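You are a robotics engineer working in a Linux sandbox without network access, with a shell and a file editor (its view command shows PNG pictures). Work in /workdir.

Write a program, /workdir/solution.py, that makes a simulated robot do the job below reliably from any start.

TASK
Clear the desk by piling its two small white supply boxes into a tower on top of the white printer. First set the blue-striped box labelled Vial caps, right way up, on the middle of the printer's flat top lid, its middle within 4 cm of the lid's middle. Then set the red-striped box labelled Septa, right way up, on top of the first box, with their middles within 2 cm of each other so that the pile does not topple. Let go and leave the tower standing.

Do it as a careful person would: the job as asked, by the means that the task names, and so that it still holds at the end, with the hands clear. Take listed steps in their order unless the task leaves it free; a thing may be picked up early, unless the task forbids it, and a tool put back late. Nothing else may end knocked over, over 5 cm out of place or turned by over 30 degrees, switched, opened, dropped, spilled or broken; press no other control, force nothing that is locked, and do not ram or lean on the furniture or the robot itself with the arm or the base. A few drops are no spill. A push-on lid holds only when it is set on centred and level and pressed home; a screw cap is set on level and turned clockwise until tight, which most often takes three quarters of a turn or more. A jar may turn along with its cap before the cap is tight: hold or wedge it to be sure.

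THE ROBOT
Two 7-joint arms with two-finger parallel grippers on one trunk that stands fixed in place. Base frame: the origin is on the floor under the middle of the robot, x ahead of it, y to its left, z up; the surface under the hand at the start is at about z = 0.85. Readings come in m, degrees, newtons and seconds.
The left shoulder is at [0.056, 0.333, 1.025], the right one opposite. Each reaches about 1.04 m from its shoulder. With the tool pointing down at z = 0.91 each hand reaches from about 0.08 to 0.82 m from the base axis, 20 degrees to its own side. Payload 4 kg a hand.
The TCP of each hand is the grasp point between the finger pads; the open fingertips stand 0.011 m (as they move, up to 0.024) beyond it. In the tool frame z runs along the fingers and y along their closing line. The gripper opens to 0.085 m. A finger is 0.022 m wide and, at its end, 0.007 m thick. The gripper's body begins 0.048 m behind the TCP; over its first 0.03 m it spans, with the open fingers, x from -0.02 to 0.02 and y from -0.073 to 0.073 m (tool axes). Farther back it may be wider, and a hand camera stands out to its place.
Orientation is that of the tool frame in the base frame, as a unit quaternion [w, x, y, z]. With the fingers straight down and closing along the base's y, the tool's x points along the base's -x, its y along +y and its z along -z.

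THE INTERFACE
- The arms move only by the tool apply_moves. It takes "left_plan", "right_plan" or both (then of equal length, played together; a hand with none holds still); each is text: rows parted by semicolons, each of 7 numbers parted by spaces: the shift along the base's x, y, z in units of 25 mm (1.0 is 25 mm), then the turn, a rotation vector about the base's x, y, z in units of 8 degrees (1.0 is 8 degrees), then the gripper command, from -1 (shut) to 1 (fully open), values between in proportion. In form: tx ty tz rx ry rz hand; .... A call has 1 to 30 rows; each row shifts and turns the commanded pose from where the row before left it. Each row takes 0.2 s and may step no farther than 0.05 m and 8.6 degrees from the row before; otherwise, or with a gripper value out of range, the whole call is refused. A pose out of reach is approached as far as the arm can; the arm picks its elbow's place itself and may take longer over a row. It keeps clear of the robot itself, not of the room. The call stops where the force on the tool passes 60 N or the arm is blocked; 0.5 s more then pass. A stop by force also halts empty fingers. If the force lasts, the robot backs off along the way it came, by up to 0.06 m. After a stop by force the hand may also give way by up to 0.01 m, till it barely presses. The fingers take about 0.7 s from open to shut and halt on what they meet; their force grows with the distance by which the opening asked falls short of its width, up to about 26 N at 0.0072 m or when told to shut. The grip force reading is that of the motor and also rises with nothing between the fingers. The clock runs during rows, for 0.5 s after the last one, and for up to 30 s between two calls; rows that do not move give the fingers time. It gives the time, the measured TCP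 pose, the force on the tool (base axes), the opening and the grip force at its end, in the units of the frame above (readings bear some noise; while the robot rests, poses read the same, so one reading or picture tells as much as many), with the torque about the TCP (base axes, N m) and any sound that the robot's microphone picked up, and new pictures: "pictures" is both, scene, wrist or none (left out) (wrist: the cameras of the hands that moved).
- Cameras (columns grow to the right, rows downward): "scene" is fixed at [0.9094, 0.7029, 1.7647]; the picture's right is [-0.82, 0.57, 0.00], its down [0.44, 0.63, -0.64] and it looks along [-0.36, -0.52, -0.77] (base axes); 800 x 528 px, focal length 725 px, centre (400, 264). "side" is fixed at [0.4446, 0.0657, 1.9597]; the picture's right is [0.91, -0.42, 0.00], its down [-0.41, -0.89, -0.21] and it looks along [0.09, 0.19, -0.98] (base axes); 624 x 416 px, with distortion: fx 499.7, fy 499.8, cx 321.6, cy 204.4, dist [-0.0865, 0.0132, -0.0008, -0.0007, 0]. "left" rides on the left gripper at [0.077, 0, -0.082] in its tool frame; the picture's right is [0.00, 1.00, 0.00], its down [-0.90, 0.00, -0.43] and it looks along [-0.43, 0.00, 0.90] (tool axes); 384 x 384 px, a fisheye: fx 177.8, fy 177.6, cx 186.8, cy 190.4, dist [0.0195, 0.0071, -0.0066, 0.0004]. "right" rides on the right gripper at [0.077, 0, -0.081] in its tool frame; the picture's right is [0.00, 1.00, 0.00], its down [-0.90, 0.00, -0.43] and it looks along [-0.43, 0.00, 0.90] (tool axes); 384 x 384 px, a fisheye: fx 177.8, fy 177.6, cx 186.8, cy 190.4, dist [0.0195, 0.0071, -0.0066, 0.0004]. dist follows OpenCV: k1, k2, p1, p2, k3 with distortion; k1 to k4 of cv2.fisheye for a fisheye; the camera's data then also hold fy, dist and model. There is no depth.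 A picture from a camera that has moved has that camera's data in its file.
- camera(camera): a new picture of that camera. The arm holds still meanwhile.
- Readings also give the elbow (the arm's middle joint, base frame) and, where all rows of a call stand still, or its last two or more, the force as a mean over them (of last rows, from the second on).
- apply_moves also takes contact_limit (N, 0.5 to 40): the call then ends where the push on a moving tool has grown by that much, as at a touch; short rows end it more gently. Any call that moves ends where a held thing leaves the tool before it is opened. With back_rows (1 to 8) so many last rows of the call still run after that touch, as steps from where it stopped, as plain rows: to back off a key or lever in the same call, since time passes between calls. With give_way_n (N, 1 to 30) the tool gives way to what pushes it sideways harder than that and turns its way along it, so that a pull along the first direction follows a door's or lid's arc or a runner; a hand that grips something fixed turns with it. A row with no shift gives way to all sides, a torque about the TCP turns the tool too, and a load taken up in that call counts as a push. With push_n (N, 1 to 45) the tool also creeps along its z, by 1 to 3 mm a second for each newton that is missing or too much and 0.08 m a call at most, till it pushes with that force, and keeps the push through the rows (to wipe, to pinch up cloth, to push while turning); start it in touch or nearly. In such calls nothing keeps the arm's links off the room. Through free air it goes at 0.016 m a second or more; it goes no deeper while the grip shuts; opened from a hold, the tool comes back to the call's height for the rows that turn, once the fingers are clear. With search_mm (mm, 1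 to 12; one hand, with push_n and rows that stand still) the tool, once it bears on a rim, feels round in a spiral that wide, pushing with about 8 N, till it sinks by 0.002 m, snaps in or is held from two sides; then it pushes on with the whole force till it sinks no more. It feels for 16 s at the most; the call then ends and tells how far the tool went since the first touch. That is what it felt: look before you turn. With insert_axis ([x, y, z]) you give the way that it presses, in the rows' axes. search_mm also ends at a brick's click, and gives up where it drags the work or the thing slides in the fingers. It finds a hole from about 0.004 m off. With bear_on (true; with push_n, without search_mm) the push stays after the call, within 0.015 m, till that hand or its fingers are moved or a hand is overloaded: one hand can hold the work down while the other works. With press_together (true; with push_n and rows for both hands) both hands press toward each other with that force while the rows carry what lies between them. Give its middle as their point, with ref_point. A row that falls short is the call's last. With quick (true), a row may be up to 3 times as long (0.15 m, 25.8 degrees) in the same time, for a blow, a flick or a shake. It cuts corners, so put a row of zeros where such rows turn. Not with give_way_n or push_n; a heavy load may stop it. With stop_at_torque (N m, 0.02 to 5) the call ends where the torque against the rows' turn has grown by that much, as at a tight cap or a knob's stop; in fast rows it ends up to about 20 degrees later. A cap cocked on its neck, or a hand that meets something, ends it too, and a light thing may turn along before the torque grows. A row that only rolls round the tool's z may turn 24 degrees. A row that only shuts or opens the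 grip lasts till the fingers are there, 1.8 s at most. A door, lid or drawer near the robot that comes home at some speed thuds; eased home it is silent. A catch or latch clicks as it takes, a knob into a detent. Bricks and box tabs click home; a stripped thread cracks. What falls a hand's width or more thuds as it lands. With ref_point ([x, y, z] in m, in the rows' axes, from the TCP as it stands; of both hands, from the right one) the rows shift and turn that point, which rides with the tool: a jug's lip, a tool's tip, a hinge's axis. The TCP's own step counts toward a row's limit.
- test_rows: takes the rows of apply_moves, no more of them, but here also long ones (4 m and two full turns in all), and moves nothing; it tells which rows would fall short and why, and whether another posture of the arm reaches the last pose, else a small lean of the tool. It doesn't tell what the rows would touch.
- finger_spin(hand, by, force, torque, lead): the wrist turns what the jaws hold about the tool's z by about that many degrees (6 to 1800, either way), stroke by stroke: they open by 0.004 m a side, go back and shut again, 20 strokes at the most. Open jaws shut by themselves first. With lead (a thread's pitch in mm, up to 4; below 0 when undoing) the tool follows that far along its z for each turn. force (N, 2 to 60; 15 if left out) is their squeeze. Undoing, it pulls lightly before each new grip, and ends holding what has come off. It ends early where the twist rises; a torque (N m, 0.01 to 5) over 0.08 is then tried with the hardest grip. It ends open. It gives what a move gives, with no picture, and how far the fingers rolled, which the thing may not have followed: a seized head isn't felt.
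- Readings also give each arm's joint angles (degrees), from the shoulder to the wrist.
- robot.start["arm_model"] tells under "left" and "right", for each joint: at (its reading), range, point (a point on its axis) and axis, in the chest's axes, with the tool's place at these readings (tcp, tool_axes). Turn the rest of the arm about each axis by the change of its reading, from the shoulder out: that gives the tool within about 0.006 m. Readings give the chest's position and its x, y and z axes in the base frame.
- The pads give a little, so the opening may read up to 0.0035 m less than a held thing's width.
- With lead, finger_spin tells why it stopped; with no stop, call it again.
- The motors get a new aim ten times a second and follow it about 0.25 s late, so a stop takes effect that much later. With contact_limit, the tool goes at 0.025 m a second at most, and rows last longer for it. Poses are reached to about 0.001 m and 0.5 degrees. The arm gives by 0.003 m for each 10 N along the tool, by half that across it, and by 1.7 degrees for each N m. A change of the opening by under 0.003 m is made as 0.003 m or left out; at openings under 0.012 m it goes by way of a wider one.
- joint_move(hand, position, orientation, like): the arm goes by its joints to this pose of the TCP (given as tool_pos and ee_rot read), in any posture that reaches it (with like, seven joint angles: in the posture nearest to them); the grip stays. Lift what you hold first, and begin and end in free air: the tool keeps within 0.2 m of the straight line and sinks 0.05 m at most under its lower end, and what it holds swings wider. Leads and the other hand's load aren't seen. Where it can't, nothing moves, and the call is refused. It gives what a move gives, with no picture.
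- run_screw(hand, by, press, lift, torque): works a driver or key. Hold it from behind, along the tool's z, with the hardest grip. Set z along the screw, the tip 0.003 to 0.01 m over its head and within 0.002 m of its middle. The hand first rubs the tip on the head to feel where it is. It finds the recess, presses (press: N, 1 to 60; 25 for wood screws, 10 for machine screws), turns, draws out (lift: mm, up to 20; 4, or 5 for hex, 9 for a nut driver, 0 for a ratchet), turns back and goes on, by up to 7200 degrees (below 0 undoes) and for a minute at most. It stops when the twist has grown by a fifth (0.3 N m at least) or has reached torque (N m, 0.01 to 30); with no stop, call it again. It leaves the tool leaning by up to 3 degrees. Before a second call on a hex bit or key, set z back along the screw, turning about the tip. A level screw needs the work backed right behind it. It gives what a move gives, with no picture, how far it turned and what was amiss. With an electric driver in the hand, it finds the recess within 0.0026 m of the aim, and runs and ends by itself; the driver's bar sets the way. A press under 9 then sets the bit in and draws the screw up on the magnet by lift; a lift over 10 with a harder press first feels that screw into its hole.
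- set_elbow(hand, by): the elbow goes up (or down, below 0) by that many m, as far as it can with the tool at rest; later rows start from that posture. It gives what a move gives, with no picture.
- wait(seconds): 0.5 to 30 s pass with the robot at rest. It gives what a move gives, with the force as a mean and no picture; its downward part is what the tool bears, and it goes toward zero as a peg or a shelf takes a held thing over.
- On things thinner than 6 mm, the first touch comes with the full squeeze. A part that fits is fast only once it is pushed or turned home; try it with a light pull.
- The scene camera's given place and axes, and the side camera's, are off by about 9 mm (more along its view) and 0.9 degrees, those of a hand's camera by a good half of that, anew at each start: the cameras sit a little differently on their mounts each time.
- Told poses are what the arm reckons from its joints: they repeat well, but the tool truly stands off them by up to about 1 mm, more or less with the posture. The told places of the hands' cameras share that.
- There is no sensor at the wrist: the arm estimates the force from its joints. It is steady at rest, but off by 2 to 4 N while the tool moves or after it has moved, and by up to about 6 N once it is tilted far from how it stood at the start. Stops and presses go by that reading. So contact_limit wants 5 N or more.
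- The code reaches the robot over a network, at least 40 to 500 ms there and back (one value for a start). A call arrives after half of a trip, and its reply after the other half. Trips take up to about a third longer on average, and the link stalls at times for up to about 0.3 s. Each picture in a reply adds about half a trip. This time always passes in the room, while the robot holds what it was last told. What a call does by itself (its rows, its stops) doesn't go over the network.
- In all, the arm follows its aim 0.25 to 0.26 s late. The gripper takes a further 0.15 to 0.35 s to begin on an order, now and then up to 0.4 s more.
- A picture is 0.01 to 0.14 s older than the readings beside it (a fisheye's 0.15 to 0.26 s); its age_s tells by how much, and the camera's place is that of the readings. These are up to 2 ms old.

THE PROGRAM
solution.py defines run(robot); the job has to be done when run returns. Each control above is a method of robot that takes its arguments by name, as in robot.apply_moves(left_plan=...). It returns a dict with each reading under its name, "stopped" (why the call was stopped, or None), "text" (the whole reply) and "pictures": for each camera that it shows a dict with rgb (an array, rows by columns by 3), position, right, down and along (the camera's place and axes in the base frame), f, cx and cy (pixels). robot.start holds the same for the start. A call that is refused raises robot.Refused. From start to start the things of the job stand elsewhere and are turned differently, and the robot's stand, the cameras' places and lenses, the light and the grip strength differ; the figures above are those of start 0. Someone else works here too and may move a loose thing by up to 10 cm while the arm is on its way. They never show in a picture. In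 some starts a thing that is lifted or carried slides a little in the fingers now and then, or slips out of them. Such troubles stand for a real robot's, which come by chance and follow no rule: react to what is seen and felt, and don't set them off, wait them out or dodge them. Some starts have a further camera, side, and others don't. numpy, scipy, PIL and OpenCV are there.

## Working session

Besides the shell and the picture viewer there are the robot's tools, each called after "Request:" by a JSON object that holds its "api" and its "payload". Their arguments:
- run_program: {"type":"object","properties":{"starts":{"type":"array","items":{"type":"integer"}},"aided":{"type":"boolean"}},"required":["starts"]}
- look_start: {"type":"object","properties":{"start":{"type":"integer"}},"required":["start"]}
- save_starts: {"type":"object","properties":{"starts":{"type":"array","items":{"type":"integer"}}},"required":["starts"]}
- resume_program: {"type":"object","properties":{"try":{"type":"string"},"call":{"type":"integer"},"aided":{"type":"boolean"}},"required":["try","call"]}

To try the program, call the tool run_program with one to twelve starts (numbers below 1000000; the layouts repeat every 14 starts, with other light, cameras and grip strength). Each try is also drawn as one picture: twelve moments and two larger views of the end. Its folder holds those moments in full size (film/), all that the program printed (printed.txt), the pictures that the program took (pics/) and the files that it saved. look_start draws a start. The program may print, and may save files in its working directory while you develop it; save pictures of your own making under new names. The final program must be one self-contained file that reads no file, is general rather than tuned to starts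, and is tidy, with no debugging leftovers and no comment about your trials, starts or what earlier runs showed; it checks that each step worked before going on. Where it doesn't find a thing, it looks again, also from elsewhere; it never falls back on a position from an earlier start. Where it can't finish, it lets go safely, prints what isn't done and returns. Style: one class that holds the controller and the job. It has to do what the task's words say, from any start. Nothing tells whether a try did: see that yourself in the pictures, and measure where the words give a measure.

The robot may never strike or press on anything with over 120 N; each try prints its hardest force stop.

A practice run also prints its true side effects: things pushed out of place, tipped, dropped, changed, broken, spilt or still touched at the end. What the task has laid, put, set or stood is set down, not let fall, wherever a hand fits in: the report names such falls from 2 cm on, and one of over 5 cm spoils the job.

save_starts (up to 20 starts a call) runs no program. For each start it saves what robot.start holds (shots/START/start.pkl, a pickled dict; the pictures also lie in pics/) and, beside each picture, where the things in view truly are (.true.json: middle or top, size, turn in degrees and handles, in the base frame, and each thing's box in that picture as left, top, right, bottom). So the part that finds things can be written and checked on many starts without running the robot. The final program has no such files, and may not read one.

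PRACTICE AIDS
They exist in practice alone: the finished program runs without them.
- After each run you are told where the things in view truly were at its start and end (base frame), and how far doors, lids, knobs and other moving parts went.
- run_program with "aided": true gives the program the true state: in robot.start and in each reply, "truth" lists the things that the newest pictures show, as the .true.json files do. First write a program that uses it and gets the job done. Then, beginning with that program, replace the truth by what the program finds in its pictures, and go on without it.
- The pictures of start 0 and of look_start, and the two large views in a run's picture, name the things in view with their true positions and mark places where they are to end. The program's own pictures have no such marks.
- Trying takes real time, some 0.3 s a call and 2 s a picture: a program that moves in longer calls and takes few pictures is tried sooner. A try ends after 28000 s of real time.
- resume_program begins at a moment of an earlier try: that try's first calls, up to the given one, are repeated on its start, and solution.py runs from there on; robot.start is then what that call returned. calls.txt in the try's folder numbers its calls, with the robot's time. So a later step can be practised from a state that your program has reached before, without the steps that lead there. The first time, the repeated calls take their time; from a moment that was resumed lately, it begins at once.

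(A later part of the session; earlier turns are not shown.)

Request:
{"api": "run_program", "payload": {"starts": [2,3,4,5,6,7,9,10,11,12,13]}}

```text
start 2: the program ran to its end; ended at 112 s after 57 calls; force stops 0; side effects: none; picture: runs/008_start2/film.png
truly, at the start (base frame, m): vial cap box middle [0.299, 0.588, 0.875], turned 58.0 degrees; printer top top [0.805, 0.362, 1.028], turned -90.0 degrees; septa box middle [0.326, 0.283, 0.872], turned 158.0 degrees; tablet jar cap middle [0.61, 0.03, 0.917], turned -85.0 degrees; tablet jar middle [0.61, 0.03, 0.886], turned -85.0 degrees; bottle-top dispenser piston middle [0.77, -0.09, 1.143], slid to -0.0 (shut 0.0, open 0.02); counting dish middle [0.555, -0.15, 0.859], turned -90.0 degrees; printer test key middle [0.74, 0.219, 1.03], slid to -0.0 (shut 0.0, open 0.002); printer power switch middle [0.679, 0.219, 0.914], turned to 36.0 degrees (shut 0.0, open 36.0)
truly, at the end (base frame, m): vial cap box middle [0.802, 0.361, 1.053], turned -178.0 degrees; printer top top [0.805, 0.362, 1.028], turned -90.0 degrees; septa box middle [0.803, 0.362, 1.1], turned -87.0 degrees; printer test key middle [0.74, 0.219, 1.03], slid to -0.0 (shut 0.0, open 0.002); crimp vial cap middle [0.57, -0.334, 0.926], turned -90.0 degrees; printer lid middle [0.79, 0.362, 1.014], turned to -0.0 degrees (shut 0.0, open 100.0); headspace vial middle [0.57, -0.238, 0.892], turned -90.0 degrees; headspace vial middle [0.57, -0.286, 0.892], turned -90.0 degrees; printer power switch middle [0.679, 0.219, 0.914], turned to 36.0 degrees (shut 0.0, open 36.0); crimp vial middle [0.57, -0.334, 0.89], turned -90.0 degrees; paper stack middle [0.66, 0.362, 0.861], turned -90.0 degrees; headspace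 rack middle [0.57, -0.31, 0.867], turned -90.0 degrees; counting dish middle [0.555, -0.15, 0.859], turned -90.0 degrees; printer middle [0.698, 0.362, 0.939], turned -90.0 degrees; bottle-top dispenser piston middle [0.77, -0.09, 1.143], slid to -0.0 (shut 0.0, open 0.02); centrifuge tube middle [0.57, -0.506, 0.911], turned -90.0 degrees
truly, parts that move: bottle-top dispenser piston slides from 0 (shut) to 20 (open) mm: -0 at the start, -0 to -0 on the way, -0 at the end; printer test key slides from 0 (shut) to 2 (open) mm: -0 at the start, -0 to -0 on the way, -0 at the end; printer power switch turns from 0 (shut) to 36 (open) degrees: 36 at the start, 36 to 36 on the way, 36 at the end; printer lid turns from 0 (shut) to 100 (open) degrees: -0 at the start, -0 to -0 on the way, -0 at the end; keyboard print key slides from 0 (shut) to 2 (open) mm: -0 at the start, -0 to -0 on the way, -0 at the end; keyboard stop key slides from 0 (shut) to 2 (open) mm: -0 at the start, -0 to -0 on the way, -0 at the end; keyboard run key slides from 0 (shut) to 2 (open) mm: -0 at the start, -0 to -0 on the way, -0 at the end
328  0.29   0.879 -1.943  0.611]
Taking the Septa box to the printer.
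  t=71 at [0.328 0.291 0.958] [-112.   35.] w=0.0853 f=0.0 | Vial - | Sept [0.325 0.284 0.894] 158 t2 
  t=75 at [0.328 0.29  0.923] [-112.   35.] w=0.0853 f=0.0 | Sept [0.325 0.284 0.893] 158 t2 
  t=78 at [0.327 0.29  0.878] [-112.   35.] w=0.0853 f=0.1 | Sept [0.325 0.284 0.894] 158 t0 
  t=87 at [0.553 0.351 1.147] [ 2. 35.] w=0.0689 f=20.2 | Sept* [0.561 0.351 1.161] -88 t1 
  t=89 at [0.643 0.355 1.149] [ 2. 36.] w=0.0689 f=20.8 | Vial [0.802 0.362 1.076] -177 t1 | Sept* [0.65  0.355 1.163] -88 t1 
  t=94 at [0.793 0.362 1.144] [ 2. 36.] w=0.0689 f=20.9 | Sept* [0.8   0.362 1.158] -88 t1 
  t=99 at [0.795 0.362 1.107] [ 3. 35.] w=0.0689 f=21.0 | Sept* [0.802 0.363 1.121] -87 t1 stopped in row 19 
  t=104 at [0.654 0.355 1.208] [ 2. 35.] w=0.0853 f=0.2 | Vial - | Sept [0.801 0.364 1.12 ] -87 t1 
The tower stands on the printer.
printer [0.799 0.361 0.85  0.   ] mount [ 2.892 -3.168 -7.742  0.339  1.825 -7.181]
===============================================================================================================================================================================================================================================================================================================================================================================================================================================================================================================================================================================================================================================================================================================================================================================================================================================================================================================================================================================================================================================================================================================================================================================================================================================================================================================================================================================================================================================================================================================================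=============================

start 3: the program ran to its end; ended at 133 s after 54 calls; force stops 0; side effects: none; picture: runs/008_start3/film.png
truly, at the start (base frame, m): vial cap box middle [0.359, 0.431, 0.875], turned -177.0 degrees; printer top top [0.855, 0.262, 1.028], turned -90.0 degrees; septa box middle [0.434, 0.186, 0.872], turned -101.0 degrees; tablet jar cap middle [0.66, -0.07, 0.917], turned -85.0 degrees; printer test key middle [0.79, 0.119, 1.03], slid to -0.0 (shut 0.0, open 0.002); tablet jar middle [0.66, -0.07, 0.886], turned -85.0 degrees; printer power switch middle [0.729, 0.119, 0.914], turned to 36.0 degrees (shut 0.0, open 36.0); computer mouse middle [0.575, 0.537, 0.872], turned -85.0 degrees; mouse mat middle [0.595, 0.52, 0.851], turned -92.0 degrees; bottle-top dispenser piston middle [0.82, -0.19, 1.143], slid to -0.0 (shut 0.0, open 0.02)
truly, at the end (base frame, m): vial cap box middle [0.846, 0.265, 1.053], turned -5.0 degrees; printer top top [0.855, 0.262, 1.028], turned -90.0 degrees; septa box middle [0.847, 0.265, 1.1], turned -5.0 degrees; printer test key middle [0.79, 0.119, 1.03], slid to -0.0 (shut 0.0, open 0.002); printer lid middle [0.84, 0.262, 1.014], turned to -0.0 degrees (shut 0.0, open 100.0); paper stack middle [0.71, 0.262, 0.861], turned -90.0 degrees; printer power switch middle [0.729, 0.119, 0.914], turned to 36.0 degrees (shut 0.0, open 36.0); headspace vial middle [0.62, -0.338, 0.892], turned -90.0 degrees; crimp vial cap middle [0.62, -0.434, 0.926], turned -90.0 degrees; counting dish middle [0.605, -0.25, 0.859], turned -90.0 degrees; headspace vial middle [0.62, -0.386, 0.892], turned -90.0 degrees; printer middle [0.748, 0.262, 0.939], turned -90.0 degrees; computer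 mouse middle [0.575, 0.537, 0.872], turned -85.0 degrees; mouse mat middle [0.595, 0.52, 0.851], turned -92.0 degrees; tablet jar cap middle [0.66, -0.07, 0.917], turned -85.0 degrees; crimp vial middle [0.62, -0.434, 0.89], turned -90.0 degrees
truly, parts that move: printer test key slides from 0 (shut) to 2 (open) mm: -0 at the start, -0 to -0 on the way, -0 at the end; printer power switch turns from 0 (shut) to 36 (open) degrees: 36 at the start, 36 to 36 on the way, 36 at the end; bottle-top dispenser piston slides from 0 (shut) to 20 (open) mm: -0 at the start, -0 to -0 on the way, -0 at the end; printer lid turns from 0 (shut) to 100 (open) degrees: -0 at the start, -0 to -0 on the way, -0 at the end; keyboard print key slides from 0 (shut) to 2 (open) mm: -0 at the start, -0 to -0 on the way, -0 at the end; keyboard stop key slides from 0 (shut) to 2 (open) mm: -0 at the start, -0 to -0 on the way, -0 at the end
433  0.194  0.879 -1.765  0.628]
Taking the Septa box to the printer.
  t=86 at [0.431 0.194 0.959] [-101.   36.] w=0.0852 f=0.1 | Vial - | Sept [0.433 0.186 0.893] -101 t3 
  t=90 at [0.435 0.194 0.923] [-100.   36.] w=0.0852 f=0.1 | Sept [0.433 0.185 0.893] -101 t2 
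  t=94 at [0.434 0.193 0.877] [-101.   36.] w=0.0852 f=0.1 | Sept [0.433 0.185 0.893] -101 t1 
  t=104 at [0.604 0.287 1.149] [-5. 37.] w=0.0684 f=21.7 | Sept* [0.611 0.285 1.161] -5 t2 
  t=106 at [0.691 0.279 1.145] [-5. 37.] w=0.0684 f=21.9 | Vial [0.847 0.264 1.075] -5 t1 | Sept* [0.698 0.277 1.158] -5 t1 
  t=111 at [0.838 0.265 1.143] [-5. 38.] w=0.0684 f=21.9 | Sept* [0.846 0.263 1.154] -5 t2 
  t=118 at [0.839 0.266 1.107] [-6. 37.] w=0.0684 f=21.7 | Sept* [0.847 0.264 1.119] -5 t2 stopped in row 21 
  t=125 at [0.703 0.276 1.209] [-5. 36.] w=0.0852 f=0.1 | Vial - | Sept [0.848 0.264 1.119] -6 t0 
The tower stands on the printer.
printer [0.848 0.263 0.85  0.   ] mount [ 1.51  -2.021  7.657  2.853  1.626 -1.695]
============================================================================================================================================================================================================================================================================================================================================================================================================================================================================================================================================================================================================================================================================================================================================================================================================================================================================================================================================================================================================================================================================================================================================================================================================================================================================================================================================================================================================================================================================================================================================================

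start 4: the program ran to its end; ended at 164 s after 68 calls; force stops 0; side effects: none; picture: runs/008_start4/film.png
truly, at the start (base frame, m): vial cap box middle [0.543, 0.391, 0.875], turned -101.0 degrees; printer top top [0.955, 0.262, 1.028], turned -90.0 degrees; septa box middle [0.491, 0.202, 0.872], turned -83.0 degrees
truly, at the end (base frame, m): vial cap box middle [0.947, 0.26, 1.053], turned 176.0 degrees; printer top top [0.955, 0.262, 1.028], turned -90.0 degrees; septa box middle [0.947, 0.26, 1.1], turned -5.0 degrees; printer test key middle [0.89, 0.119, 1.03], slid to -0.0 (shut 0.0, open 0.002); printer lid middle [0.94, 0.262, 1.014], turned to -0.0 degrees (shut 0.0, open 100.0); printer power switch middle [0.829, 0.119, 0.914], turned to 36.0 degrees (shut 0.0, open 36.0); paper stack middle [0.81, 0.262, 0.861], turned -90.0 degrees; printer middle [0.848, 0.262, 0.939], turned -90.0 degrees; computer mouse middle [0.675, 0.537, 0.872], turned -85.0 degrees; mouse mat middle [0.695, 0.52, 0.851], turned -92.0 degrees
truly, parts that move: printer test key slides from 0 (shut) to 2 (open) mm: -0 at the start, -0 to -0 on the way, -0 at the end; printer lid turns from 0 (shut) to 100 (open) degrees: -0 at the start, -0 to -0 on the way, -0 at the end; printer power switch turns from 0 (shut) to 36 (open) degrees: 36 at the start, 36 to 36 on the way, 36 at the end; instrument bench seventh top drawer slides from 0 (shut) to 380 (open) mm: 0 at the start, 0 to 0 on the way, 0 at the end; keyboard print key slides from 0 (shut) to 2 (open) mm: -0 at the start, -0 to -0 on the way, -0 at the end; instrument bench seventh medium drawer slides from 0 (shut) to 380 (open) mm: 0 at the start, 0 to 0 on the way, 0 at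 the end
 [ 0.489  0.21   0.879 -1.455  0.89 ]
Taking the Septa box to the printer.
  t=112 at [0.488 0.211 0.959] [-83.  51.] w=0.0851 f=0.0 | Vial - | Sept [0.49  0.202 0.896] -83 t3 
  t=117 at [0.489 0.212 0.924] [-83.  51.] w=0.0851 f=0.1 | Sept [0.489 0.202 0.895] -83 t2 
  t=121 at [0.488 0.213 0.88 ] [-83.  51.] w=0.0851 f=0.1 | Sept [0.49  0.202 0.895] -83 t0 
  t=132 at [0.702 0.279 1.148] [-4. 51.] w=0.0683 f=28.6 | Sept* [0.715 0.277 1.152] -4 t1 
  t=135 at [0.785 0.273 1.156] [-4. 52.] w=0.0683 f=28.0 | Vial [0.947 0.259 1.076] 176 t0 | Sept* [0.797 0.271 1.161] -4 t0 
  t=140 at [0.935 0.26  1.152] [-5. 52.] w=0.0683 f=27.9 | Sept* [0.947 0.259 1.156] -5 t0 
  t=147 at [0.933 0.261 1.115] [-5. 53.] w=0.0683 f=27.7 | Sept* [0.946 0.259 1.12 ] -5 t0 stopped in row 20 
  t=155 at [0.803 0.271 1.209] [-4. 51.] w=0.0851 f=0.1 | Vial - | Sept [0.945 0.259 1.122] -5 t1 
The tower stands on the printer.
printer [0.947 0.259 0.85  0.   ] mount [ 0.769  0.507 -1.955  2.507  2.799 -5.883]
================================================================================================================================================================================================================================================================================================================================================================================================================================================================================================================================================================================================================================================================================================================================================================================================================================================================================================================================================================================================================================================================================================================================================================================================================================================================================================================================================================================================================================================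============================================================================================================

start 5: the program ran to its end; ended at 972 s after 583 calls; force stops 0; side effects: none; picture: runs/008_start5/film.png
truly, at the start (base frame, m): vial cap box middle [0.482, 0.344, 0.875], turned -145.0 degrees; printer top top [0.905, 0.262, 1.028], turned -90.0 degrees; septa box middle [0.427, 0.197, 0.872], turned -180.0 degrees; tablet jar cap middle [0.71, -0.07, 0.917], turned -85.0 degrees; tablet jar middle [0.71, -0.07, 0.886], turned -85.0 degrees; printer test key middle [0.84, 0.119, 1.03], slid to -0.0 (shut 0.0, open 0.002); computer mouse middle [0.625, 0.537, 0.872], turned -85.0 degrees; printer power switch middle [0.779, 0.119, 0.914], turned to 36.0 degrees (shut 0.0, open 36.0); mouse mat middle [0.645, 0.52, 0.851], turned -92.0 degrees
truly, at the end (base frame, m): vial cap box middle [0.482, 0.344, 0.875], turned -145.0 degrees; printer top top [0.905, 0.262, 1.028], turned -90.0 degrees; septa box middle [0.427, 0.197, 0.872], turned -180.0 degrees; printer lid middle [0.89, 0.262, 1.014], turned to -0.0 degrees (shut 0.0, open 100.0); printer test key middle [0.84, 0.119, 1.03], slid to -0.0 (shut 0.0, open 0.002); paper stack middle [0.76, 0.262, 0.861], turned -90.0 degrees; printer power switch middle [0.779, 0.119, 0.914], turned to 36.0 degrees (shut 0.0, open 36.0); printer middle [0.798, 0.262, 0.939], turned -90.0 degrees; computer mouse middle [0.625, 0.537, 0.872], turned -85.0 degrees; mouse mat middle [0.645, 0.52, 0.851], turned -92.0 degrees; headspace vial middle [0.67, -0.338, 0.892], turned -90.0 degrees; tablet jar cap middle [0.71, -0.07, 0.917], turned -85.0 degrees; crimp vial cap middle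 [0.67, -0.434, 0.926], turned -90.0 degrees; counting dish middle [0.655, -0.25, 0.859], turned -90.0 degrees; headspace vial middle [0.67, -0.386, 0.892], turned -90.0 degrees; tablet jar middle [0.71, -0.07, 0.886], turned -85.0 degrees
truly, parts that move: printer test key slides from 0 (shut) to 2 (open) mm: -0 at the start, -0 to -0 on the way, -0 at the end; printer power switch turns from 0 (shut) to 36 (open) degrees: 36 at the start, 36 to 36 on the way, 36 at the end; printer lid turns from 0 (shut) to 100 (open) degrees: -0 at the start, -0 to -0 on the way, -0 at the end; keyboard print key slides from 0 (shut) to 2 (open) mm: -0 at the start, -0 to -0 on the way, -0 at the end
1 | Vial [0.483 0.344 0.898] -144 t0 | Sept - 
  t=941 at [0.484 0.344 0.926] [36. 12.] w=0.0853 f=0.0 | Vial [0.483 0.344 0.898] -144 t0 
  t=944 at [0.483 0.344 0.882] [36. 12.] w=0.0853 f=0.1 | Vial - 
  t=948 at [0.483 0.343 0.962] [35. 12.] w=0.0853 f=0.0 | Vial [0.483 0.344 0.898] -144 t0 | Sept - 
  t=953 at [0.483 0.343 0.928] [36. 12.] w=0.0853 f=0.0 | Vial [0.483 0.344 0.898] -144 t0 
  t=956 at [0.483 0.344 0.882] [36. 12.] w=0.0853 f=0.1 | Vial - 
  t=961 at [0.482 0.344 0.963] [36. 12.] w=0.0853 f=0.1 | Vial [0.483 0.344 0.898] -144 t0 | Sept - 
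  t=965 at [0.483 0.344 0.926] [36. 12.] w=0.0853 f=0.1 | Vial [0.483 0.344 0.898] -144 t0 
Setback: the fingers do not get round the Vial caps box.
  t=968 at [0.483 0.344 1.007] [36. 12.] w=0.0853 f=0.1 | Vial [0.483 0.344 0.897] -144 t1 | Sept - 
Not done: the Vial caps box is not in its place.
Not done: the Septa box is not in its place.
printer [0.899 0.264 0.85  0.   ] mount [ -2.786   3.128  -3.513 -10.452   5.039   5.997]
============================================================================================================================================================================================================================================================================================================================================================================================================================================================================================================================================================================================================================================================================================================================================================================================================================================================================================================================================================================================================================================================================================================================================================================================================================================================================================================================================================================================================================================================================================================================================================

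start 6: the program ran to its end; ended at 109 s after 52 calls; force stops 0; side effects: none; picture: runs/008_start6/film.png
truly, at the start (base frame, m): vial cap box middle [0.482, 0.462, 0.875], turned 155.0 degrees; printer top top [0.955, 0.312, 1.028], turned -90.0 degrees; septa box middle [0.476, 0.277, 0.872], turned 14.0 degrees; tablet jar cap middle [0.76, -0.02, 0.917], turned -85.0 degrees; tablet jar middle [0.76, -0.02, 0.886], turned -85.0 degrees
truly, at the end (base frame, m): vial cap box middle [0.947, 0.313, 1.053], turned 178.0 degrees; printer top top [0.955, 0.312, 1.028], turned -90.0 degrees; septa box middle [0.948, 0.313, 1.1], turned 88.0 degrees; printer test key middle [0.89, 0.169, 1.03], slid to -0.0 (shut 0.0, open 0.002); printer lid middle [0.94, 0.312, 1.014], turned to -0.0 degrees (shut 0.0, open 100.0); printer power switch middle [0.829, 0.169, 0.914], turned to 36.0 degrees (shut 0.0, open 36.0); paper stack middle [0.81, 0.312, 0.861], turned -90.0 degrees; printer middle [0.848, 0.312, 0.939], turned -90.0 degrees; computer mouse middle [0.675, 0.587, 0.872], turned -85.0 degrees; mouse mat middle [0.695, 0.57, 0.851], turned -92.0 degrees; crimp vial cap middle [0.72, -0.384, 0.926], turned -90.0 degrees; headspace vial middle [0.72, -0.288, 0.892], turned -90.0 degrees
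truly, parts that move: printer test key slides from 0 (shut) to 2 (open) mm: -0 at the start, -0 to -0 on the way, -0 at the end; printer lid turns from 0 (shut) to 100 (open) degrees: -0 at the start, -0 to -0 on the way, -0 at the end; printer power switch turns from 0 (shut) to 36 (open) degrees: 36 at the start, 36 to 36 on the way, 36 at the end; keyboard print key slides from 0 (shut) to 2 (open) mm: -0 at the start, -0 to -0 on the way, -0 at the end; keyboard stop key slides from 0 (shut) to 2 (open) mm: -0 at the start, -0 to -0 on the way, -0 at the end
 None 0.81 [ 0.472  0.287  0.879 -1.324  0.908]
Taking the Septa box to the printer.
  t=67 at [0.472 0.287 0.96 ] [-76.  52.] w=0.0851 f=0.1 | Vial - | Sept [0.475 0.277 0.895] 14 t2 
  t=72 at [0.473 0.287 0.924] [-76.  52.] w=0.0851 f=0.2 | Sept [0.475 0.277 0.895] 14 t2 
  t=75 at [0.472 0.287 0.879] [-76.  52.] w=0.0851 f=0.1 | Sept [0.475 0.277 0.895] 14 t1 
  t=84 at [0.704 0.317 1.147] [-1. 52.] w=0.0684 f=22.0 | Sept* [0.715 0.315 1.151] 88 t2 
  t=86 at [0.785 0.317 1.16 ] [-1. 52.] w=0.0684 f=22.1 | Vial [0.949 0.312 1.076] 178 t1 | Sept* [0.797 0.316 1.164] 88 t3 
  t=91 at [0.938 0.313 1.151] [-2. 52.] w=0.0684 f=22.2 | Sept* [0.949 0.311 1.156] 88 t3 
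  t=97 at [0.936 0.314 1.117] [-2. 52.] w=0.0688 f=21.7 | Sept* [0.948 0.312 1.121] 88 t3 stopped in row 19 
  t=102 at [0.803 0.315 1.208] [-2. 52.] w=0.0851 f=0.0 | Vial - | Sept [0.947 0.312 1.122] 88 t0 
The tower stands on the printer.
printer [0.948 0.311 0.85  0.   ] mount [ 4.81  -5.611  1.403 -8.663  3.574  2.772]
============================================================================================================================================================================================================================================================================================================================================================================================================================================================================================================================================================================================================================================================================================================================================================================================================================================================================================================================================================================================================================================================================================================================================================================================================================================================================================================================================================================================================================================================================================================================================================

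start 7: the program ran to its end; ended at 175 s after 94 calls; force stops 0; side effects: none; picture: runs/008_start7/film.png
truly, at the start (base frame, m): vial cap box middle [0.441, 0.461, 0.875], turned 171.0 degrees; printer top top [0.905, 0.262, 1.028], turned -90.0 degrees; septa box middle [0.386, 0.177, 0.872], turned -140.0 degrees; tablet jar cap middle [0.71, -0.07, 0.917], turned -85.0 degrees; tablet jar middle [0.71, -0.07, 0.886], turned -85.0 degrees; printer test key middle [0.84, 0.119, 1.03], slid to -0.0 (shut 0.0, open 0.002); printer power switch middle [0.779, 0.119, 0.914], turned to 36.0 degrees (shut 0.0, open 36.0); computer mouse middle [0.625, 0.537, 0.872], turned -85.0 degrees
truly, at the end (base frame, m): vial cap box middle [0.894, 0.265, 1.053], turned -5.0 degrees; printer top top [0.905, 0.262, 1.028], turned -90.0 degrees; septa box middle [0.894, 0.264, 1.1], turned -5.0 degrees; printer test key middle [0.84, 0.119, 1.03], slid to -0.0 (shut 0.0, open 0.002); printer lid middle [0.89, 0.262, 1.014], turned to -0.0 degrees (shut 0.0, open 100.0); paper stack middle [0.76, 0.262, 0.861], turned -90.0 degrees; printer power switch middle [0.779, 0.119, 0.914], turned to 36.0 degrees (shut 0.0, open 36.0); printer middle [0.798, 0.262, 0.939], turned -90.0 degrees; computer mouse middle [0.625, 0.537, 0.872], turned -85.0 degrees; headspace vial middle [0.67, -0.338, 0.892], turned -90.0 degrees; mouse mat middle [0.645, 0.52, 0.851], turned -92.0 degrees; crimp vial cap middle [0.67, -0.434, 0.926], turned -90.0 degrees; counting dish middle [0.655, -0.25, 0.859], turned -90.0 degrees; headspace vial middle [0.67, -0.386, 0.892], turned -90.0 degrees
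truly, parts that move: printer test key slides from 0 (shut) to 2 (open) mm: -0 at the start, -0 to -0 on the way, -0 at the end; printer power switch turns from 0 (shut) to 36 (open) degrees: 36 at the start, 36 to 36 on the way, 36 at the end; printer lid turns from 0 (shut) to 100 (open) degrees: -0 at the start, -0 to -0 on the way, -0 at the end; keyboard print key slides from 0 (shut) to 2 (open) mm: -0 at the start, -0 to -0 on the way, -0 at the end; keyboard stop key slides from 0 (shut) to 2 (open) mm: -0 at the start, -0 to -0 on the way, -0 at the end; instrument bench seventh top drawer slides from 0 (shut) to 380 (open) mm: 0 at the start, 0 to 0 on the way, 0 at the end; keyboard run key slides from 0 (shut) to 2 (open) mm: -0 at the start, -0 to -0 on the way, -0 at the end; instrument bench seventh medium drawer slides from 0 (shut) to 380 (open) mm: 0 at the start, 0 to 0 on the way, 0 at the end
  0.184  0.879 -2.442  0.75 ]
Taking the Septa box to the printer.
  t=135 at [0.391 0.184 0.959] [-140.   43.] w=0.0853 f=0.0 | Vial - | Sept [0.385 0.178 0.895] -140 t3 
  t=139 at [0.392 0.184 0.924] [-140.   43.] w=0.0853 f=0.1 | Sept [0.385 0.177 0.895] -140 t1 
  t=141 at [0.392 0.183 0.879] [-140.   43.] w=0.0853 f=0.1 | Sept [0.385 0.177 0.895] -140 t1 
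  t=152 at [0.652 0.284 1.147] [-5. 43.] w=0.0685 f=22.2 | Sept* [0.661 0.283 1.157] -5 t0 
  t=153 at [0.736 0.279 1.148] [-5. 43.] w=0.0685 f=22.2 | Vial [0.894 0.264 1.076] -5 t0 | Sept* [0.745 0.277 1.154] -5 t0 
  t=158 at [0.884 0.267 1.151] [-5. 43.] w=0.0685 f=21.9 | Sept* [0.894 0.265 1.157] -5 t1 
  t=164 at [0.884 0.265 1.114] [-5. 43.] w=0.0685 f=22.1 | Sept* [0.894 0.264 1.12 ] -5 t0 stopped in row 19 
  t=169 at [0.75  0.276 1.209] [-5. 43.] w=0.0853 f=0.1 | Vial - | Sept [0.894 0.264 1.123] -5 t1 
The tower stands on the printer.
printer [0.895 0.264 0.85  0.   ] mount [ 0.172  3.185 -7.464 -9.448  2.46  -6.788]
============================================================================================================================================================================================================================================================================================================================================================================================================================================================================================================================================================================================================================================================================================================================================================================================================================================================================================================================================================================================================================================================================================================================================================================================================================================================================================================================================================================================================================================================================================================================================================

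start 9: the program ran to its end; ended at 140 s after 65 calls; force stops 0; side effects: none; picture: runs/008_start9/film.png
truly, at the start (base frame, m): vial cap box middle [0.44, 0.367, 0.875], turned -85.0 degrees; printer top top [0.905, 0.262, 1.028], turned -90.0 degrees; septa box middle [0.443, 0.245, 0.872], turned 82.0 degrees; tablet jar cap middle [0.71, -0.07, 0.917], turned -85.0 degrees; tablet jar middle [0.71, -0.07, 0.886], turned -85.0 degrees; printer test key middle [0.84, 0.119, 1.03], slid to -0.0 (shut 0.0, open 0.002); printer power switch middle [0.779, 0.119, 0.914], turned to 36.0 degrees (shut 0.0, open 36.0)
truly, at the end (base frame, m): vial cap box middle [0.899, 0.261, 1.053], turned 176.0 degrees; printer top top [0.905, 0.262, 1.028], turned -90.0 degrees; septa box middle [0.9, 0.262, 1.1], turned 175.0 degrees; printer test key middle [0.84, 0.119, 1.03], slid to -0.0 (shut 0.0, open 0.002); printer lid middle [0.89, 0.262, 1.014], turned to -0.0 degrees (shut 0.0, open 100.0); paper stack middle [0.76, 0.262, 0.861], turned -90.0 degrees; printer power switch middle [0.779, 0.119, 0.914], turned to 36.0 degrees (shut 0.0, open 36.0); printer middle [0.798, 0.262, 0.939], turned -90.0 degrees; computer mouse middle [0.625, 0.537, 0.872], turned -85.0 degrees; headspace vial middle [0.67, -0.338, 0.892], turned -90.0 degrees; mouse mat middle [0.645, 0.52, 0.851], turned -92.0 degrees; crimp vial cap middle [0.67, -0.434, 0.926], turned -90.0 degrees; counting dish middle [0.655, -0.25, 0.859], turned -90.0 degrees; headspace vial middle [0.67, -0.386, 0.892], turned -90.0 degrees
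truly, parts that move: printer test key slides from 0 (shut) to 2 (open) mm: -0 at the start, -0 to -0 on the way, -0 at the end; printer power switch turns from 0 (shut) to 36 (open) degrees: 36 at the start, 36 to 36 on the way, 36 at the end; printer lid turns from 0 (shut) to 100 (open) degrees: -0 at the start, -0 to -0 on the way, -0 at the end; keyboard print key slides from 0 (shut) to 2 (open) mm: -0 at the start, -0 to -0 on the way, -0 at the end
3  0.251  0.879 -1.713  0.785]
Taking the Septa box to the printer.
  t=98 at [0.443 0.252 0.959] [-98.  45.] w=0.0851 f=0.0 | Vial - | Sept [0.442 0.246 0.896] 83 t3 
  t=103 at [0.444 0.256 0.925] [-97.  45.] w=0.0851 f=0.1 | Sept [0.442 0.246 0.896] 83 t3 
  t=106 at [0.443 0.255 0.88 ] [-97.  45.] w=0.0851 f=0.0 | Sept [0.441 0.246 0.896] 83 t2 
  t=115 at [0.655 0.28  1.149] [-4. 45.] w=0.0685 f=24.2 | Sept* [0.666 0.278 1.158] 176 t2 
  t=117 at [0.74  0.275 1.152] [-5. 45.] w=0.0685 f=24.2 | Vial [0.899 0.26  1.077] 176 t1 | Sept* [0.751 0.272 1.16 ] 176 t3 
  t=121 at [0.888 0.262 1.147] [-5. 45.] w=0.0685 f=24.0 | Sept* [0.899 0.26  1.156] 176 t2 
  t=128 at [0.888 0.263 1.113] [-5. 45.] w=0.0685 f=24.1 | Sept* [0.899 0.26  1.122] 176 t3 stopped in row 19 
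  t=133 at [0.755 0.272 1.208] [-4. 45.] w=0.0851 f=0.1 | Vial - | Sept [0.9   0.261 1.123] 175 t1 
The tower stands on the printer.
printer [0.899 0.261 0.85  0.   ] mount [  2.307  -5.842  -5.63   -6.705   7.531 -13.271]
============================================================================================================================================================================================================================================================================================================================================================================================================================================================================================================================================================================================================================================================================================================================================================================================================================================================================================================================================================================================================================================================================================================================================================================================================================================================================================================================================================================================================================================================================================================================================================

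start 10: the program ran to its end; ended at 141 s after 59 calls; force stops 0; side effects: none; picture: runs/008_start10/film.png
truly, at the start (base frame, m): vial cap box middle [0.4, 0.506, 0.875], turned 146.0 degrees; printer top top [0.905, 0.262, 1.028], turned -90.0 degrees; septa box middle [0.511, 0.227, 0.872], turned 103.0 degrees; tablet jar cap middle [0.71, -0.07, 0.917], turned -85.0 degrees; tablet jar middle [0.71, -0.07, 0.886], turned -85.0 degrees; printer test key middle [0.84, 0.119, 1.03], slid to -0.0 (shut 0.0, open 0.002); printer power switch middle [0.779, 0.119, 0.914], turned to 36.0 degrees (shut 0.0, open 36.0); computer mouse middle [0.625, 0.537, 0.872], turned -85.0 degrees
truly, at the end (base frame, m): vial cap box middle [0.898, 0.26, 1.053], turned -5.0 degrees; printer top top [0.905, 0.262, 1.028], turned -90.0 degrees; septa box middle [0.898, 0.26, 1.1], turned 175.0 degrees; printer test key middle [0.84, 0.119, 1.03], slid to -0.0 (shut 0.0, open 0.002); printer lid middle [0.89, 0.262, 1.014], turned to -0.0 degrees (shut 0.0, open 100.0); paper stack middle [0.76, 0.262, 0.861], turned -90.0 degrees; printer power switch middle [0.779, 0.119, 0.914], turned to 36.0 degrees (shut 0.0, open 36.0); printer middle [0.798, 0.262, 0.939], turned -90.0 degrees; computer mouse middle [0.625, 0.537, 0.872], turned -85.0 degrees; headspace vial middle [0.67, -0.338, 0.892], turned -90.0 degrees; mouse mat middle [0.645, 0.52, 0.851], turned -92.0 degrees; crimp vial cap middle [0.67, -0.434, 0.926], turned -90.0 degrees; counting dish middle [0.655, -0.25, 0.859], turned -90.0 degrees; headspace vial middle [0.67, -0.386, 0.892], turned -90.0 degrees
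truly, parts that move: printer test key slides from 0 (shut) to 2 (open) mm: -0 at the start, -0 to -0 on the way, -0 at the end; printer power switch turns from 0 (shut) to 36 (open) degrees: 36 at the start, 36 to 36 on the way, 36 at the end; printer lid turns from 0 (shut) to 100 (open) degrees: -0 at the start, -0 to -0 on the way, -0 at the end; keyboard print key slides from 0 (shut) to 2 (open) mm: -0 at the start, -0 to -0 on the way, -0 at the end; keyboard stop key slides from 0 (shut) to 2 (open) mm: -0 at the start, -0 to -0 on the way, -0 at the end; keyboard run key slides from 0 (shut) to 2 (open) mm: -0 at the start, -0 to -0 on the way, -0 at the end
 0.51   0.235  0.879 -1.358  0.768]
Taking the Septa box to the printer.
  t=92 at [0.511 0.236 0.96 ] [-77.  44.] w=0.0852 f=0.1 | Vial - | Sept [0.512 0.226 0.897] 102 t1 
  t=97 at [0.509 0.235 0.926] [-78.  44.] w=0.0852 f=0.0 | Sept [0.511 0.226 0.896] 103 t2 
  t=101 at [0.509 0.236 0.881] [-78.  44.] w=0.0852 f=0.0 | Sept [0.511 0.226 0.896] 103 t1 
  t=112 at [0.656 0.282 1.149] [-5. 44.] w=0.0689 f=21.4 | Sept* [0.666 0.28  1.161] 175 t3 
  t=115 at [0.738 0.274 1.151] [-5. 44.] w=0.0689 f=20.9 | Vial [0.898 0.259 1.077] -5 t0 | Sept* [0.748 0.273 1.164] 175 t3 
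  t=120 at [0.888 0.261 1.145] [-5. 44.] w=0.0689 f=20.3 | Sept* [0.899 0.259 1.157] 175 t3 
  t=127 at [0.888 0.26  1.109] [-5. 44.] w=0.0689 f=20.3 | Sept* [0.899 0.259 1.122] 175 t3 stopped in row 18 
  t=133 at [0.754 0.274 1.208] [-5. 44.] w=0.0852 f=0.0 | Vial - | Sept [0.899 0.259 1.122] 175 t1 
The tower stands on the printer.
printer [0.899 0.261 0.85  0.   ] mount [ 0.867 -3.347 -0.051  4.613 -4.617 -2.52 ]
============================================================================================================================================================================================================================================================================================================================================================================================================================================================================================================================================================================================================================================================================================================================================================================================================================================================================================================================================================================================================================================================================================================================================================================================================================================================================================================================================================================================================================================================================================================================================================

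start 11: the program ran to its end; ended at 164 s after 78 calls; force stops 0; side effects: none; picture: runs/008_start11/film.png
truly, at the start (base frame, m): vial cap box middle [0.425, 0.331, 0.875], turned -83.0 degrees; printer top top [0.855, 0.262, 1.028], turned -90.0 degrees; septa box middle [0.434, 0.215, 0.872], turned 139.0 degrees; tablet jar cap middle [0.66, -0.07, 0.917], turned -85.0 degrees; tablet jar middle [0.66, -0.07, 0.886], turned -85.0 degrees
truly, at the end (base frame, m): vial cap box middle [0.848, 0.262, 1.053], turned 175.0 degrees; printer top top [0.855, 0.262, 1.028], turned -90.0 degrees; septa box middle [0.848, 0.261, 1.1], turned -95.0 degrees; printer test key middle [0.79, 0.119, 1.03], slid to -0.0 (shut 0.0, open 0.002); printer lid middle [0.84, 0.262, 1.014], turned to -0.0 degrees (shut 0.0, open 100.0); paper stack middle [0.71, 0.262, 0.861], turned -90.0 degrees; printer power switch middle [0.729, 0.119, 0.914], turned to 36.0 degrees (shut 0.0, open 36.0); headspace vial middle [0.62, -0.338, 0.892], turned -90.0 degrees; crimp vial cap middle [0.62, -0.434, 0.926], turned -90.0 degrees; counting dish middle [0.605, -0.25, 0.859], turned -90.0 degrees; headspace vial middle [0.62, -0.386, 0.892], turned -90.0 degrees; printer middle [0.748, 0.262, 0.939], turned -90.0 degrees; computer mouse middle [0.575, 0.537, 0.872], turned -85.0 degrees; mouse mat middle [0.595, 0.52, 0.851], turned -92.0 degrees; tablet jar cap middle [0.66, -0.07, 0.917], turned -85.0 degrees; crimp vial middle [0.62, -0.434, 0.89], turned -90.0 degrees
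truly, parts that move: bottle-top dispenser piston slides from 0 (shut) to 20 (open) mm: -0 at the start, -0 to -0 on the way, -0 at the end; printer lid turns from 0 (shut) to 100 (open) degrees: -0 at the start, -0 to -0 on the way, -0 at the end; printer test key slides from 0 (shut) to 2 (open) mm: -0 at the start, -0 to -0 on the way, -0 at the end; printer power switch turns from 0 (shut) to 36 (open) degrees: 36 at the start, 36 to 36 on the way, 36 at the end
21  0.879 -2.28   0.628]
Taking the Septa box to the printer.
  t=121 at [0.438 0.222 0.961] [-131.   36.] w=0.0853 f=0.0 | Vial - | Sept [0.433 0.215 0.893] 139 t2 
  t=125 at [0.438 0.221 0.922] [-131.   36.] w=0.0853 f=0.1 | Sept [0.433 0.215 0.893] 139 t2 
  t=128 at [0.438 0.221 0.876] [-131.   36.] w=0.0853 f=0.0 | Sept [0.433 0.215 0.892] 139 t1 
  t=139 at [0.604 0.284 1.149] [-5. 36.] w=0.068 f=27.1 | Sept* [0.612 0.282 1.162] -95 t3 
  t=141 at [0.692 0.275 1.142] [-5. 36.] w=0.068 f=26.1 | Vial [0.849 0.26  1.075] 174 t1 | Sept* [0.7   0.274 1.156] -95 t2 
  t=145 at [0.841 0.262 1.142] [-5. 36.] w=0.068 f=25.6 | Sept* [0.849 0.26  1.155] -95 t2 
  t=151 at [0.84  0.262 1.107] [-5. 36.] w=0.068 f=25.5 | Sept* [0.848 0.26  1.12 ] -95 t3 stopped in row 18 
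  t=156 at [0.703 0.274 1.207] [-5. 36.] w=0.0853 f=0.1 | Vial - | Sept [0.849 0.26  1.119] -95 t1 
The tower stands on the printer.
printer [0.848 0.261 0.85  0.   ] mount [ -2.004   1.119   2.448 -11.073   7.666   7.142]
============================================================================================================================================================================================================================================================================================================================================================================================================================================================================================================================================================================================================================================================================================================================================================================================================================================================================================================================================================================================================================================================================================================================================================================================================================================================================================================================================================================================================================================================================================================================================================

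start 12: the program ran to its end; ended at 111 s after 52 calls; force stops 0; side effects: none; picture: runs/008_start12/film.png
truly, at the start (base frame, m): vial cap box middle [0.427, 0.466, 0.875], turned -111.0 degrees; printer top top [0.905, 0.312, 1.028], turned -90.0 degrees; septa box middle [0.428, 0.281, 0.872], turned 72.0 degrees; tablet jar cap middle [0.71, -0.02, 0.917], turned -85.0 degrees; tablet jar middle [0.71, -0.02, 0.886], turned -85.0 degrees; printer test key middle [0.84, 0.169, 1.03], slid to -0.0 (shut 0.0, open 0.002); printer power switch middle [0.779, 0.169, 0.914], turned to 36.0 degrees (shut 0.0, open 36.0); bottle-top dispenser piston middle [0.87, -0.14, 1.143], slid to -0.0 (shut 0.0, open 0.02); counting dish middle [0.655, -0.2, 0.859], turned -90.0 degrees
truly, at the end (base frame, m): vial cap box middle [0.899, 0.314, 1.053], turned -2.0 degrees; printer top top [0.905, 0.312, 1.028], turned -90.0 degrees; septa box middle [0.901, 0.314, 1.1], turned 178.0 degrees; printer test key middle [0.84, 0.169, 1.03], slid to -0.0 (shut 0.0, open 0.002); printer lid middle [0.89, 0.312, 1.014], turned to -0.0 degrees (shut 0.0, open 100.0); printer power switch middle [0.779, 0.169, 0.914], turned to 36.0 degrees (shut 0.0, open 36.0); paper stack middle [0.76, 0.312, 0.861], turned -90.0 degrees; printer middle [0.798, 0.312, 0.939], turned -90.0 degrees; crimp vial cap middle [0.67, -0.384, 0.926], turned -90.0 degrees; headspace vial middle [0.67, -0.288, 0.892], turned -90.0 degrees; headspace vial middle [0.67, -0.336, 0.892], turned -90.0 degrees; computer mouse middle [0.625, 0.587, 0.872], turned -85.0 degrees; mouse mat middle [0.645, 0.57, 0.851], turned -92.0 degrees; counting dish middle [0.655, -0.2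, 0.859], turned -90.0 degrees; crimp vial middle [0.67, -0.384, 0.89], turned -90.0 degrees; headspace rack middle [0.67, -0.36, 0.867], turned -90.0 degrees
truly, parts that move: printer test key slides from 0 (shut) to 2 (open) mm: -0 at the start, -0 to -0 on the way, -0 at the end; printer power switch turns from 0 (shut) to 36 (open) degrees: 36 at the start, 36 to 36 on the way, 36 at the end; bottle-top dispenser piston slides from 0 (shut) to 20 (open) mm: -0 at the start, -0 to -0 on the way, -0 at the end; printer lid turns from 0 (shut) to 100 (open) degrees: -0 at the start, -0 to -0 on the way, -0 at the end; keyboard print key slides from 0 (shut) to 2 (open) mm: -0 at the start, -0 to -0 on the way, -0 at the end; instrument bench seventh top drawer slides from 0 (shut) to 380 (open) mm: 0 at the start, 0 to 0 on the way, 0 at the end; keyboard stop key slides from 0 (shut) to 2 (open) mm: -0 at the start, -0 to -0 on the way, -0 at the end; instrument bench seventh medium drawer slides from 0 (shut) to 380 (open) mm: 0 at the start, 0 to 0 on the way, 0 at the end
 [ 0.43   0.291  0.879 -1.885  0.768]
Taking the Septa box to the printer.
  t=70 at [0.431 0.293 0.959] [-108.   44.] w=0.0848 f=0.0 | Vial - | Sept [0.428 0.28  0.894] 72 t2 
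  t=74 at [0.431 0.288 0.924] [-108.   44.] w=0.0848 f=0.1 | Sept [0.428 0.281 0.894] 72 t2 
  t=77 at [0.431 0.29  0.878] [-108.   44.] w=0.0848 f=0.1 | Sept [0.428 0.281 0.894] 72 t1 
  t=86 at [0.656 0.32  1.148] [-2. 44.] w=0.0689 f=21.6 | Sept* [0.667 0.319 1.161] 178 t3 
  t=88 at [0.741 0.318 1.147] [-1. 44.] w=0.0689 f=21.3 | Vial [0.901 0.313 1.077] -2 t0 | Sept* [0.752 0.317 1.161] 179 t3 
  t=92 at [0.89  0.314 1.144] [-2. 44.] w=0.0689 f=21.0 | Sept* [0.901 0.313 1.157] 178 t4 
  t=98 at [0.89  0.314 1.107] [-2. 44.] w=0.0689 f=21.3 | Sept* [0.901 0.313 1.12 ] 178 t3 stopped in row 19 
  t=104 at [0.757 0.317 1.208] [-2. 44.] w=0.0852 f=0.1 | Vial - | Sept [0.902 0.313 1.122] 178 t0 
The tower stands on the printer.
printer [0.901 0.312 0.85  0.   ] mount [ 1.419 -3.138 -0.313  0.829 -9.815 -1.424]
============================================================================================================================================================================================================================================================================================================================================================================================================================================================================================================================================================================================================================================================================================================================================================================================================================================================================================================================================================================================================================================================================================================================================================================================================================================================================================================================================================================================================================================================================================================================================================

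start 13: the program ran to its end; ended at 151 s after 78 calls; force stops 0; side effects: none; picture: runs/008_start13/film.png
truly, at the start (base frame, m): vial cap box middle [0.356, 0.44, 0.875], turned 62.0 degrees; printer top top [0.855, 0.262, 1.028], turned -90.0 degrees; septa box middle [0.42, 0.187, 0.872], turned -9.0 degrees; tablet jar cap middle [0.66, -0.07, 0.917], turned -85.0 degrees; tablet jar middle [0.66, -0.07, 0.886], turned -85.0 degrees; printer test key middle [0.79, 0.119, 1.03], slid to -0.0 (shut 0.0, open 0.002); printer power switch middle [0.729, 0.119, 0.914], turned to 36.0 degrees (shut 0.0, open 36.0); computer mouse middle [0.575, 0.537, 0.872], turned -85.0 degrees; bottle-top dispenser piston middle [0.82, -0.19, 1.143], slid to -0.0 (shut 0.0, open 0.02); mouse mat middle [0.595, 0.52, 0.851], turned -92.0 degrees
truly, at the end (base frame, m): vial cap box middle [0.847, 0.261, 1.053], turned -5.0 degrees; printer top top [0.855, 0.262, 1.028], turned -90.0 degrees; septa box middle [0.847, 0.26, 1.1], turned 84.0 degrees; printer test key middle [0.79, 0.119, 1.03], slid to -0.0 (shut 0.0, open 0.002); printer lid middle [0.84, 0.262, 1.014], turned to -0.0 degrees (shut 0.0, open 100.0); paper stack middle [0.71, 0.262, 0.861], turned -90.0 degrees; printer power switch middle [0.729, 0.119, 0.914], turned to 36.0 degrees (shut 0.0, open 36.0); toner cartridge middle [0.85, 0.262, 0.971], turned -90.0 degrees; headspace vial middle [0.62, -0.338, 0.892], turned -90.0 degrees; crimp vial cap middle [0.62, -0.434, 0.926], turned -90.0 degrees; counting dish middle [0.605, -0.25, 0.859], turned -90.0 degrees; headspace vial middle [0.62, -0.386, 0.892], turned -90.0 degrees; printer middle [0.748, 0.262, 0.939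], turned -90.0 degrees; computer mouse middle [0.575, 0.537, 0.872], turned -85.0 degrees; mouse mat middle [0.595, 0.52, 0.851], turned -92.0 degrees; tablet jar cap middle [0.66, -0.07, 0.917], turned -85.0 degrees
truly, parts that move: printer test key slides from 0 (shut) to 2 (open) mm: -0 at the start, -0 to -0 on the way, -0 at the end; printer power switch turns from 0 (shut) to 36 (open) degrees: 36 at the start, 36 to 36 on the way, 36 at the end; bottle-top dispenser piston slides from 0 (shut) to 20 (open) mm: -0 at the start, -0 to -0 on the way, -0 at the end; printer lid turns from 0 (shut) to 100 (open) degrees: -0 at the start, -0 to -0 on the way, -0 at the end; keyboard print key slides from 0 (shut) to 2 (open) mm: -0 at the start, -0 to -0 on the way, -0 at the end; keyboard stop key slides from 0 (shut) to 2 (open) mm: -0 at the start, -0 to -0 on the way, -0 at the end; instrument bench seventh top drawer slides from 0 (shut) to 380 (open) mm: 0 at the start, 0 to 0 on the way, 0 at the end; instrument bench seventh medium drawer slides from 0 (shut) to 380 (open) mm: 0 at the start, 0 to 0 on the way, 0 at the end
 0.421  0.194  0.879 -1.725  0.628]
Taking the Septa box to the printer.
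  t=111 at [0.421 0.195 0.959] [-99.  36.] w=0.0853 f=0.0 | Vial - | Sept [0.419 0.186 0.895] -9 t3 
  t=115 at [0.42  0.195 0.924] [-99.  36.] w=0.0853 f=0.2 | Sept [0.42  0.187 0.895] -9 t2 
  t=118 at [0.422 0.194 0.879] [-99.  36.] w=0.0853 f=0.1 | Sept [0.42  0.187 0.896] -8 t2 
  t=126 at [0.605 0.283 1.147] [-6. 36.] w=0.0687 f=21.7 | Sept* [0.611 0.282 1.162] 84 t2 
  t=128 at [0.691 0.274 1.146] [-5. 36.] w=0.0687 f=21.5 | Vial [0.847 0.26  1.077] -5 t0 | Sept* [0.698 0.273 1.16 ] 85 t1 
  t=133 at [0.839 0.261 1.143] [-5. 36.] w=0.0687 f=21.9 | Sept* [0.847 0.26  1.158] 84 t1 
  t=139 at [0.84  0.261 1.107] [-6. 36.] w=0.0687 f=21.5 | Sept* [0.847 0.26  1.122] 84 t2 stopped in row 17 
  t=144 at [0.703 0.274 1.208] [-5. 36.] w=0.0853 f=0.0 | Vial - | Sept [0.847 0.259 1.123] 84 t0 
The tower stands on the printer.
printer [0.848 0.26  0.85  0.   ] mount [  1.248   3.066 -10.466  -4.085   1.902   9.752]
==================================================================================================================================================================================================================================================================================================================================================================================================================================================================================================================================================================================================================================================================================================================================================================================================================================================================================================================================================================================================================================================================================================================================================================================================================================================================================================================================================================================================================================================================================================================================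==========================
```

```bash
cd /workdir; for d in runs/008_start*; do echo $d; grep -E "^(Setback|Giving|Not done|Taking)" $d/printed.txt | uniq -c | head -8; done; ls runs/008_start5/pics | head -20; python - <<'E'
import cv2,glob,numpy as np
fs=sorted(glob.glob('runs/008_start5/pics/*left.png'))[3:9]
print(fs)
cv2.imwrite('view/a.png',np.vstack([np.hstack([cv2.resize(cv2.imread(f),None,fx=1.6,fy=1.6) for f in fs[i:i+3]]) for i in(0,3)]))
E
```

```text
runs/008_start10
      1 Taking the Vial caps box to the printer.
      1 Taking the Septa box to the printer.
runs/008_start11
      1 Taking the Vial caps box to the printer.
      1 Setback: the Vial caps box is no longer in the fingers.
      1 Taking the Vial caps box to the printer.
      1 Setback: the Vial caps box is no longer in the fingers.
      1 Taking the Vial caps box to the printer.
      1 Taking the Septa box to the printer.
runs/008_start12
      1 Taking the Vial caps box to the printer.
      1 Taking the Septa box to the printer.
runs/008_start13
      1 Taking the Vial caps box to the printer.
      1 Setback: the Vial caps box is no longer in the fingers.
      1 Taking the Vial caps box to the printer.
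      1 Setback: the Vial caps box is no longer in the fingers.
      1 Taking the Vial caps box to the printer.
      1 Taking the Septa box to the printer.
runs/008_start2
      1 Taking the Vial caps box to the printer.
      1 Taking the Septa box to the printer.
runs/008_start3
      1 Taking the Vial caps box to the printer.
      1 Taking the Septa box to the printer.
runs/008_start4
      1 Taking the Vial caps box to the printer.
      1 Setback: the Vial caps box is no longer in the fingers.
      1 Taking the Vial caps box to the printer.
      1 Taking the Septa box to the printer.
runs/008_start5
      1 Taking the Vial caps box to a handier place on the desk.
      1 Setback: the fingers do not get round the Vial caps box.
      1 Taking the Vial caps box to a handier place on the desk.
      1 Setback: the fingers do not get round the Vial caps box.
      1 Taking the Vial caps box to a handier place on the desk.
      1 Setback: the fingers do not get round the Vial caps box.
      1 Taking the Vial caps box to a handier place on the desk.
      1 Setback: the fingers do not get round the Vial caps box.
runs/008_start6
      1 Taking the Vial caps box to the printer.
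      1 Taking the Septa box to the printer.
runs/008_start7
      1 Taking the Vial caps box to a handier place on the desk.
      1 Taking the Vial caps box to the printer.
      1 Taking the Septa box to the printer.
runs/008_start9
      1 Taking the Vial caps box to the printer.
      1 Setback: the Vial caps box is no longer in the fingers.
      1 Taking the Vial caps box to the printer.
      1 Taking the Septa box to the printer.
000_left.json
000_left.png
000_right.json
000_right.png
000_scene.json
000_scene.png
000_side.json
000_side.png
004_left.json
004_left.png
006_left.json
006_left.png
008_left.json
008_left.png
012_left.json
012_left.png
015_left.json
015_left.png
017_left.json
017_left.png
['runs/008_start5/pics/008_left.png', 'runs/008_start5/pics/012_left.png', 'runs/008_start5/pics/015_left.png', 'runs/008_start5/pics/017_left.png', 'runs/008_start5/pics/021_left.png', 'runs/008_start5/pics/023_left.png']
```

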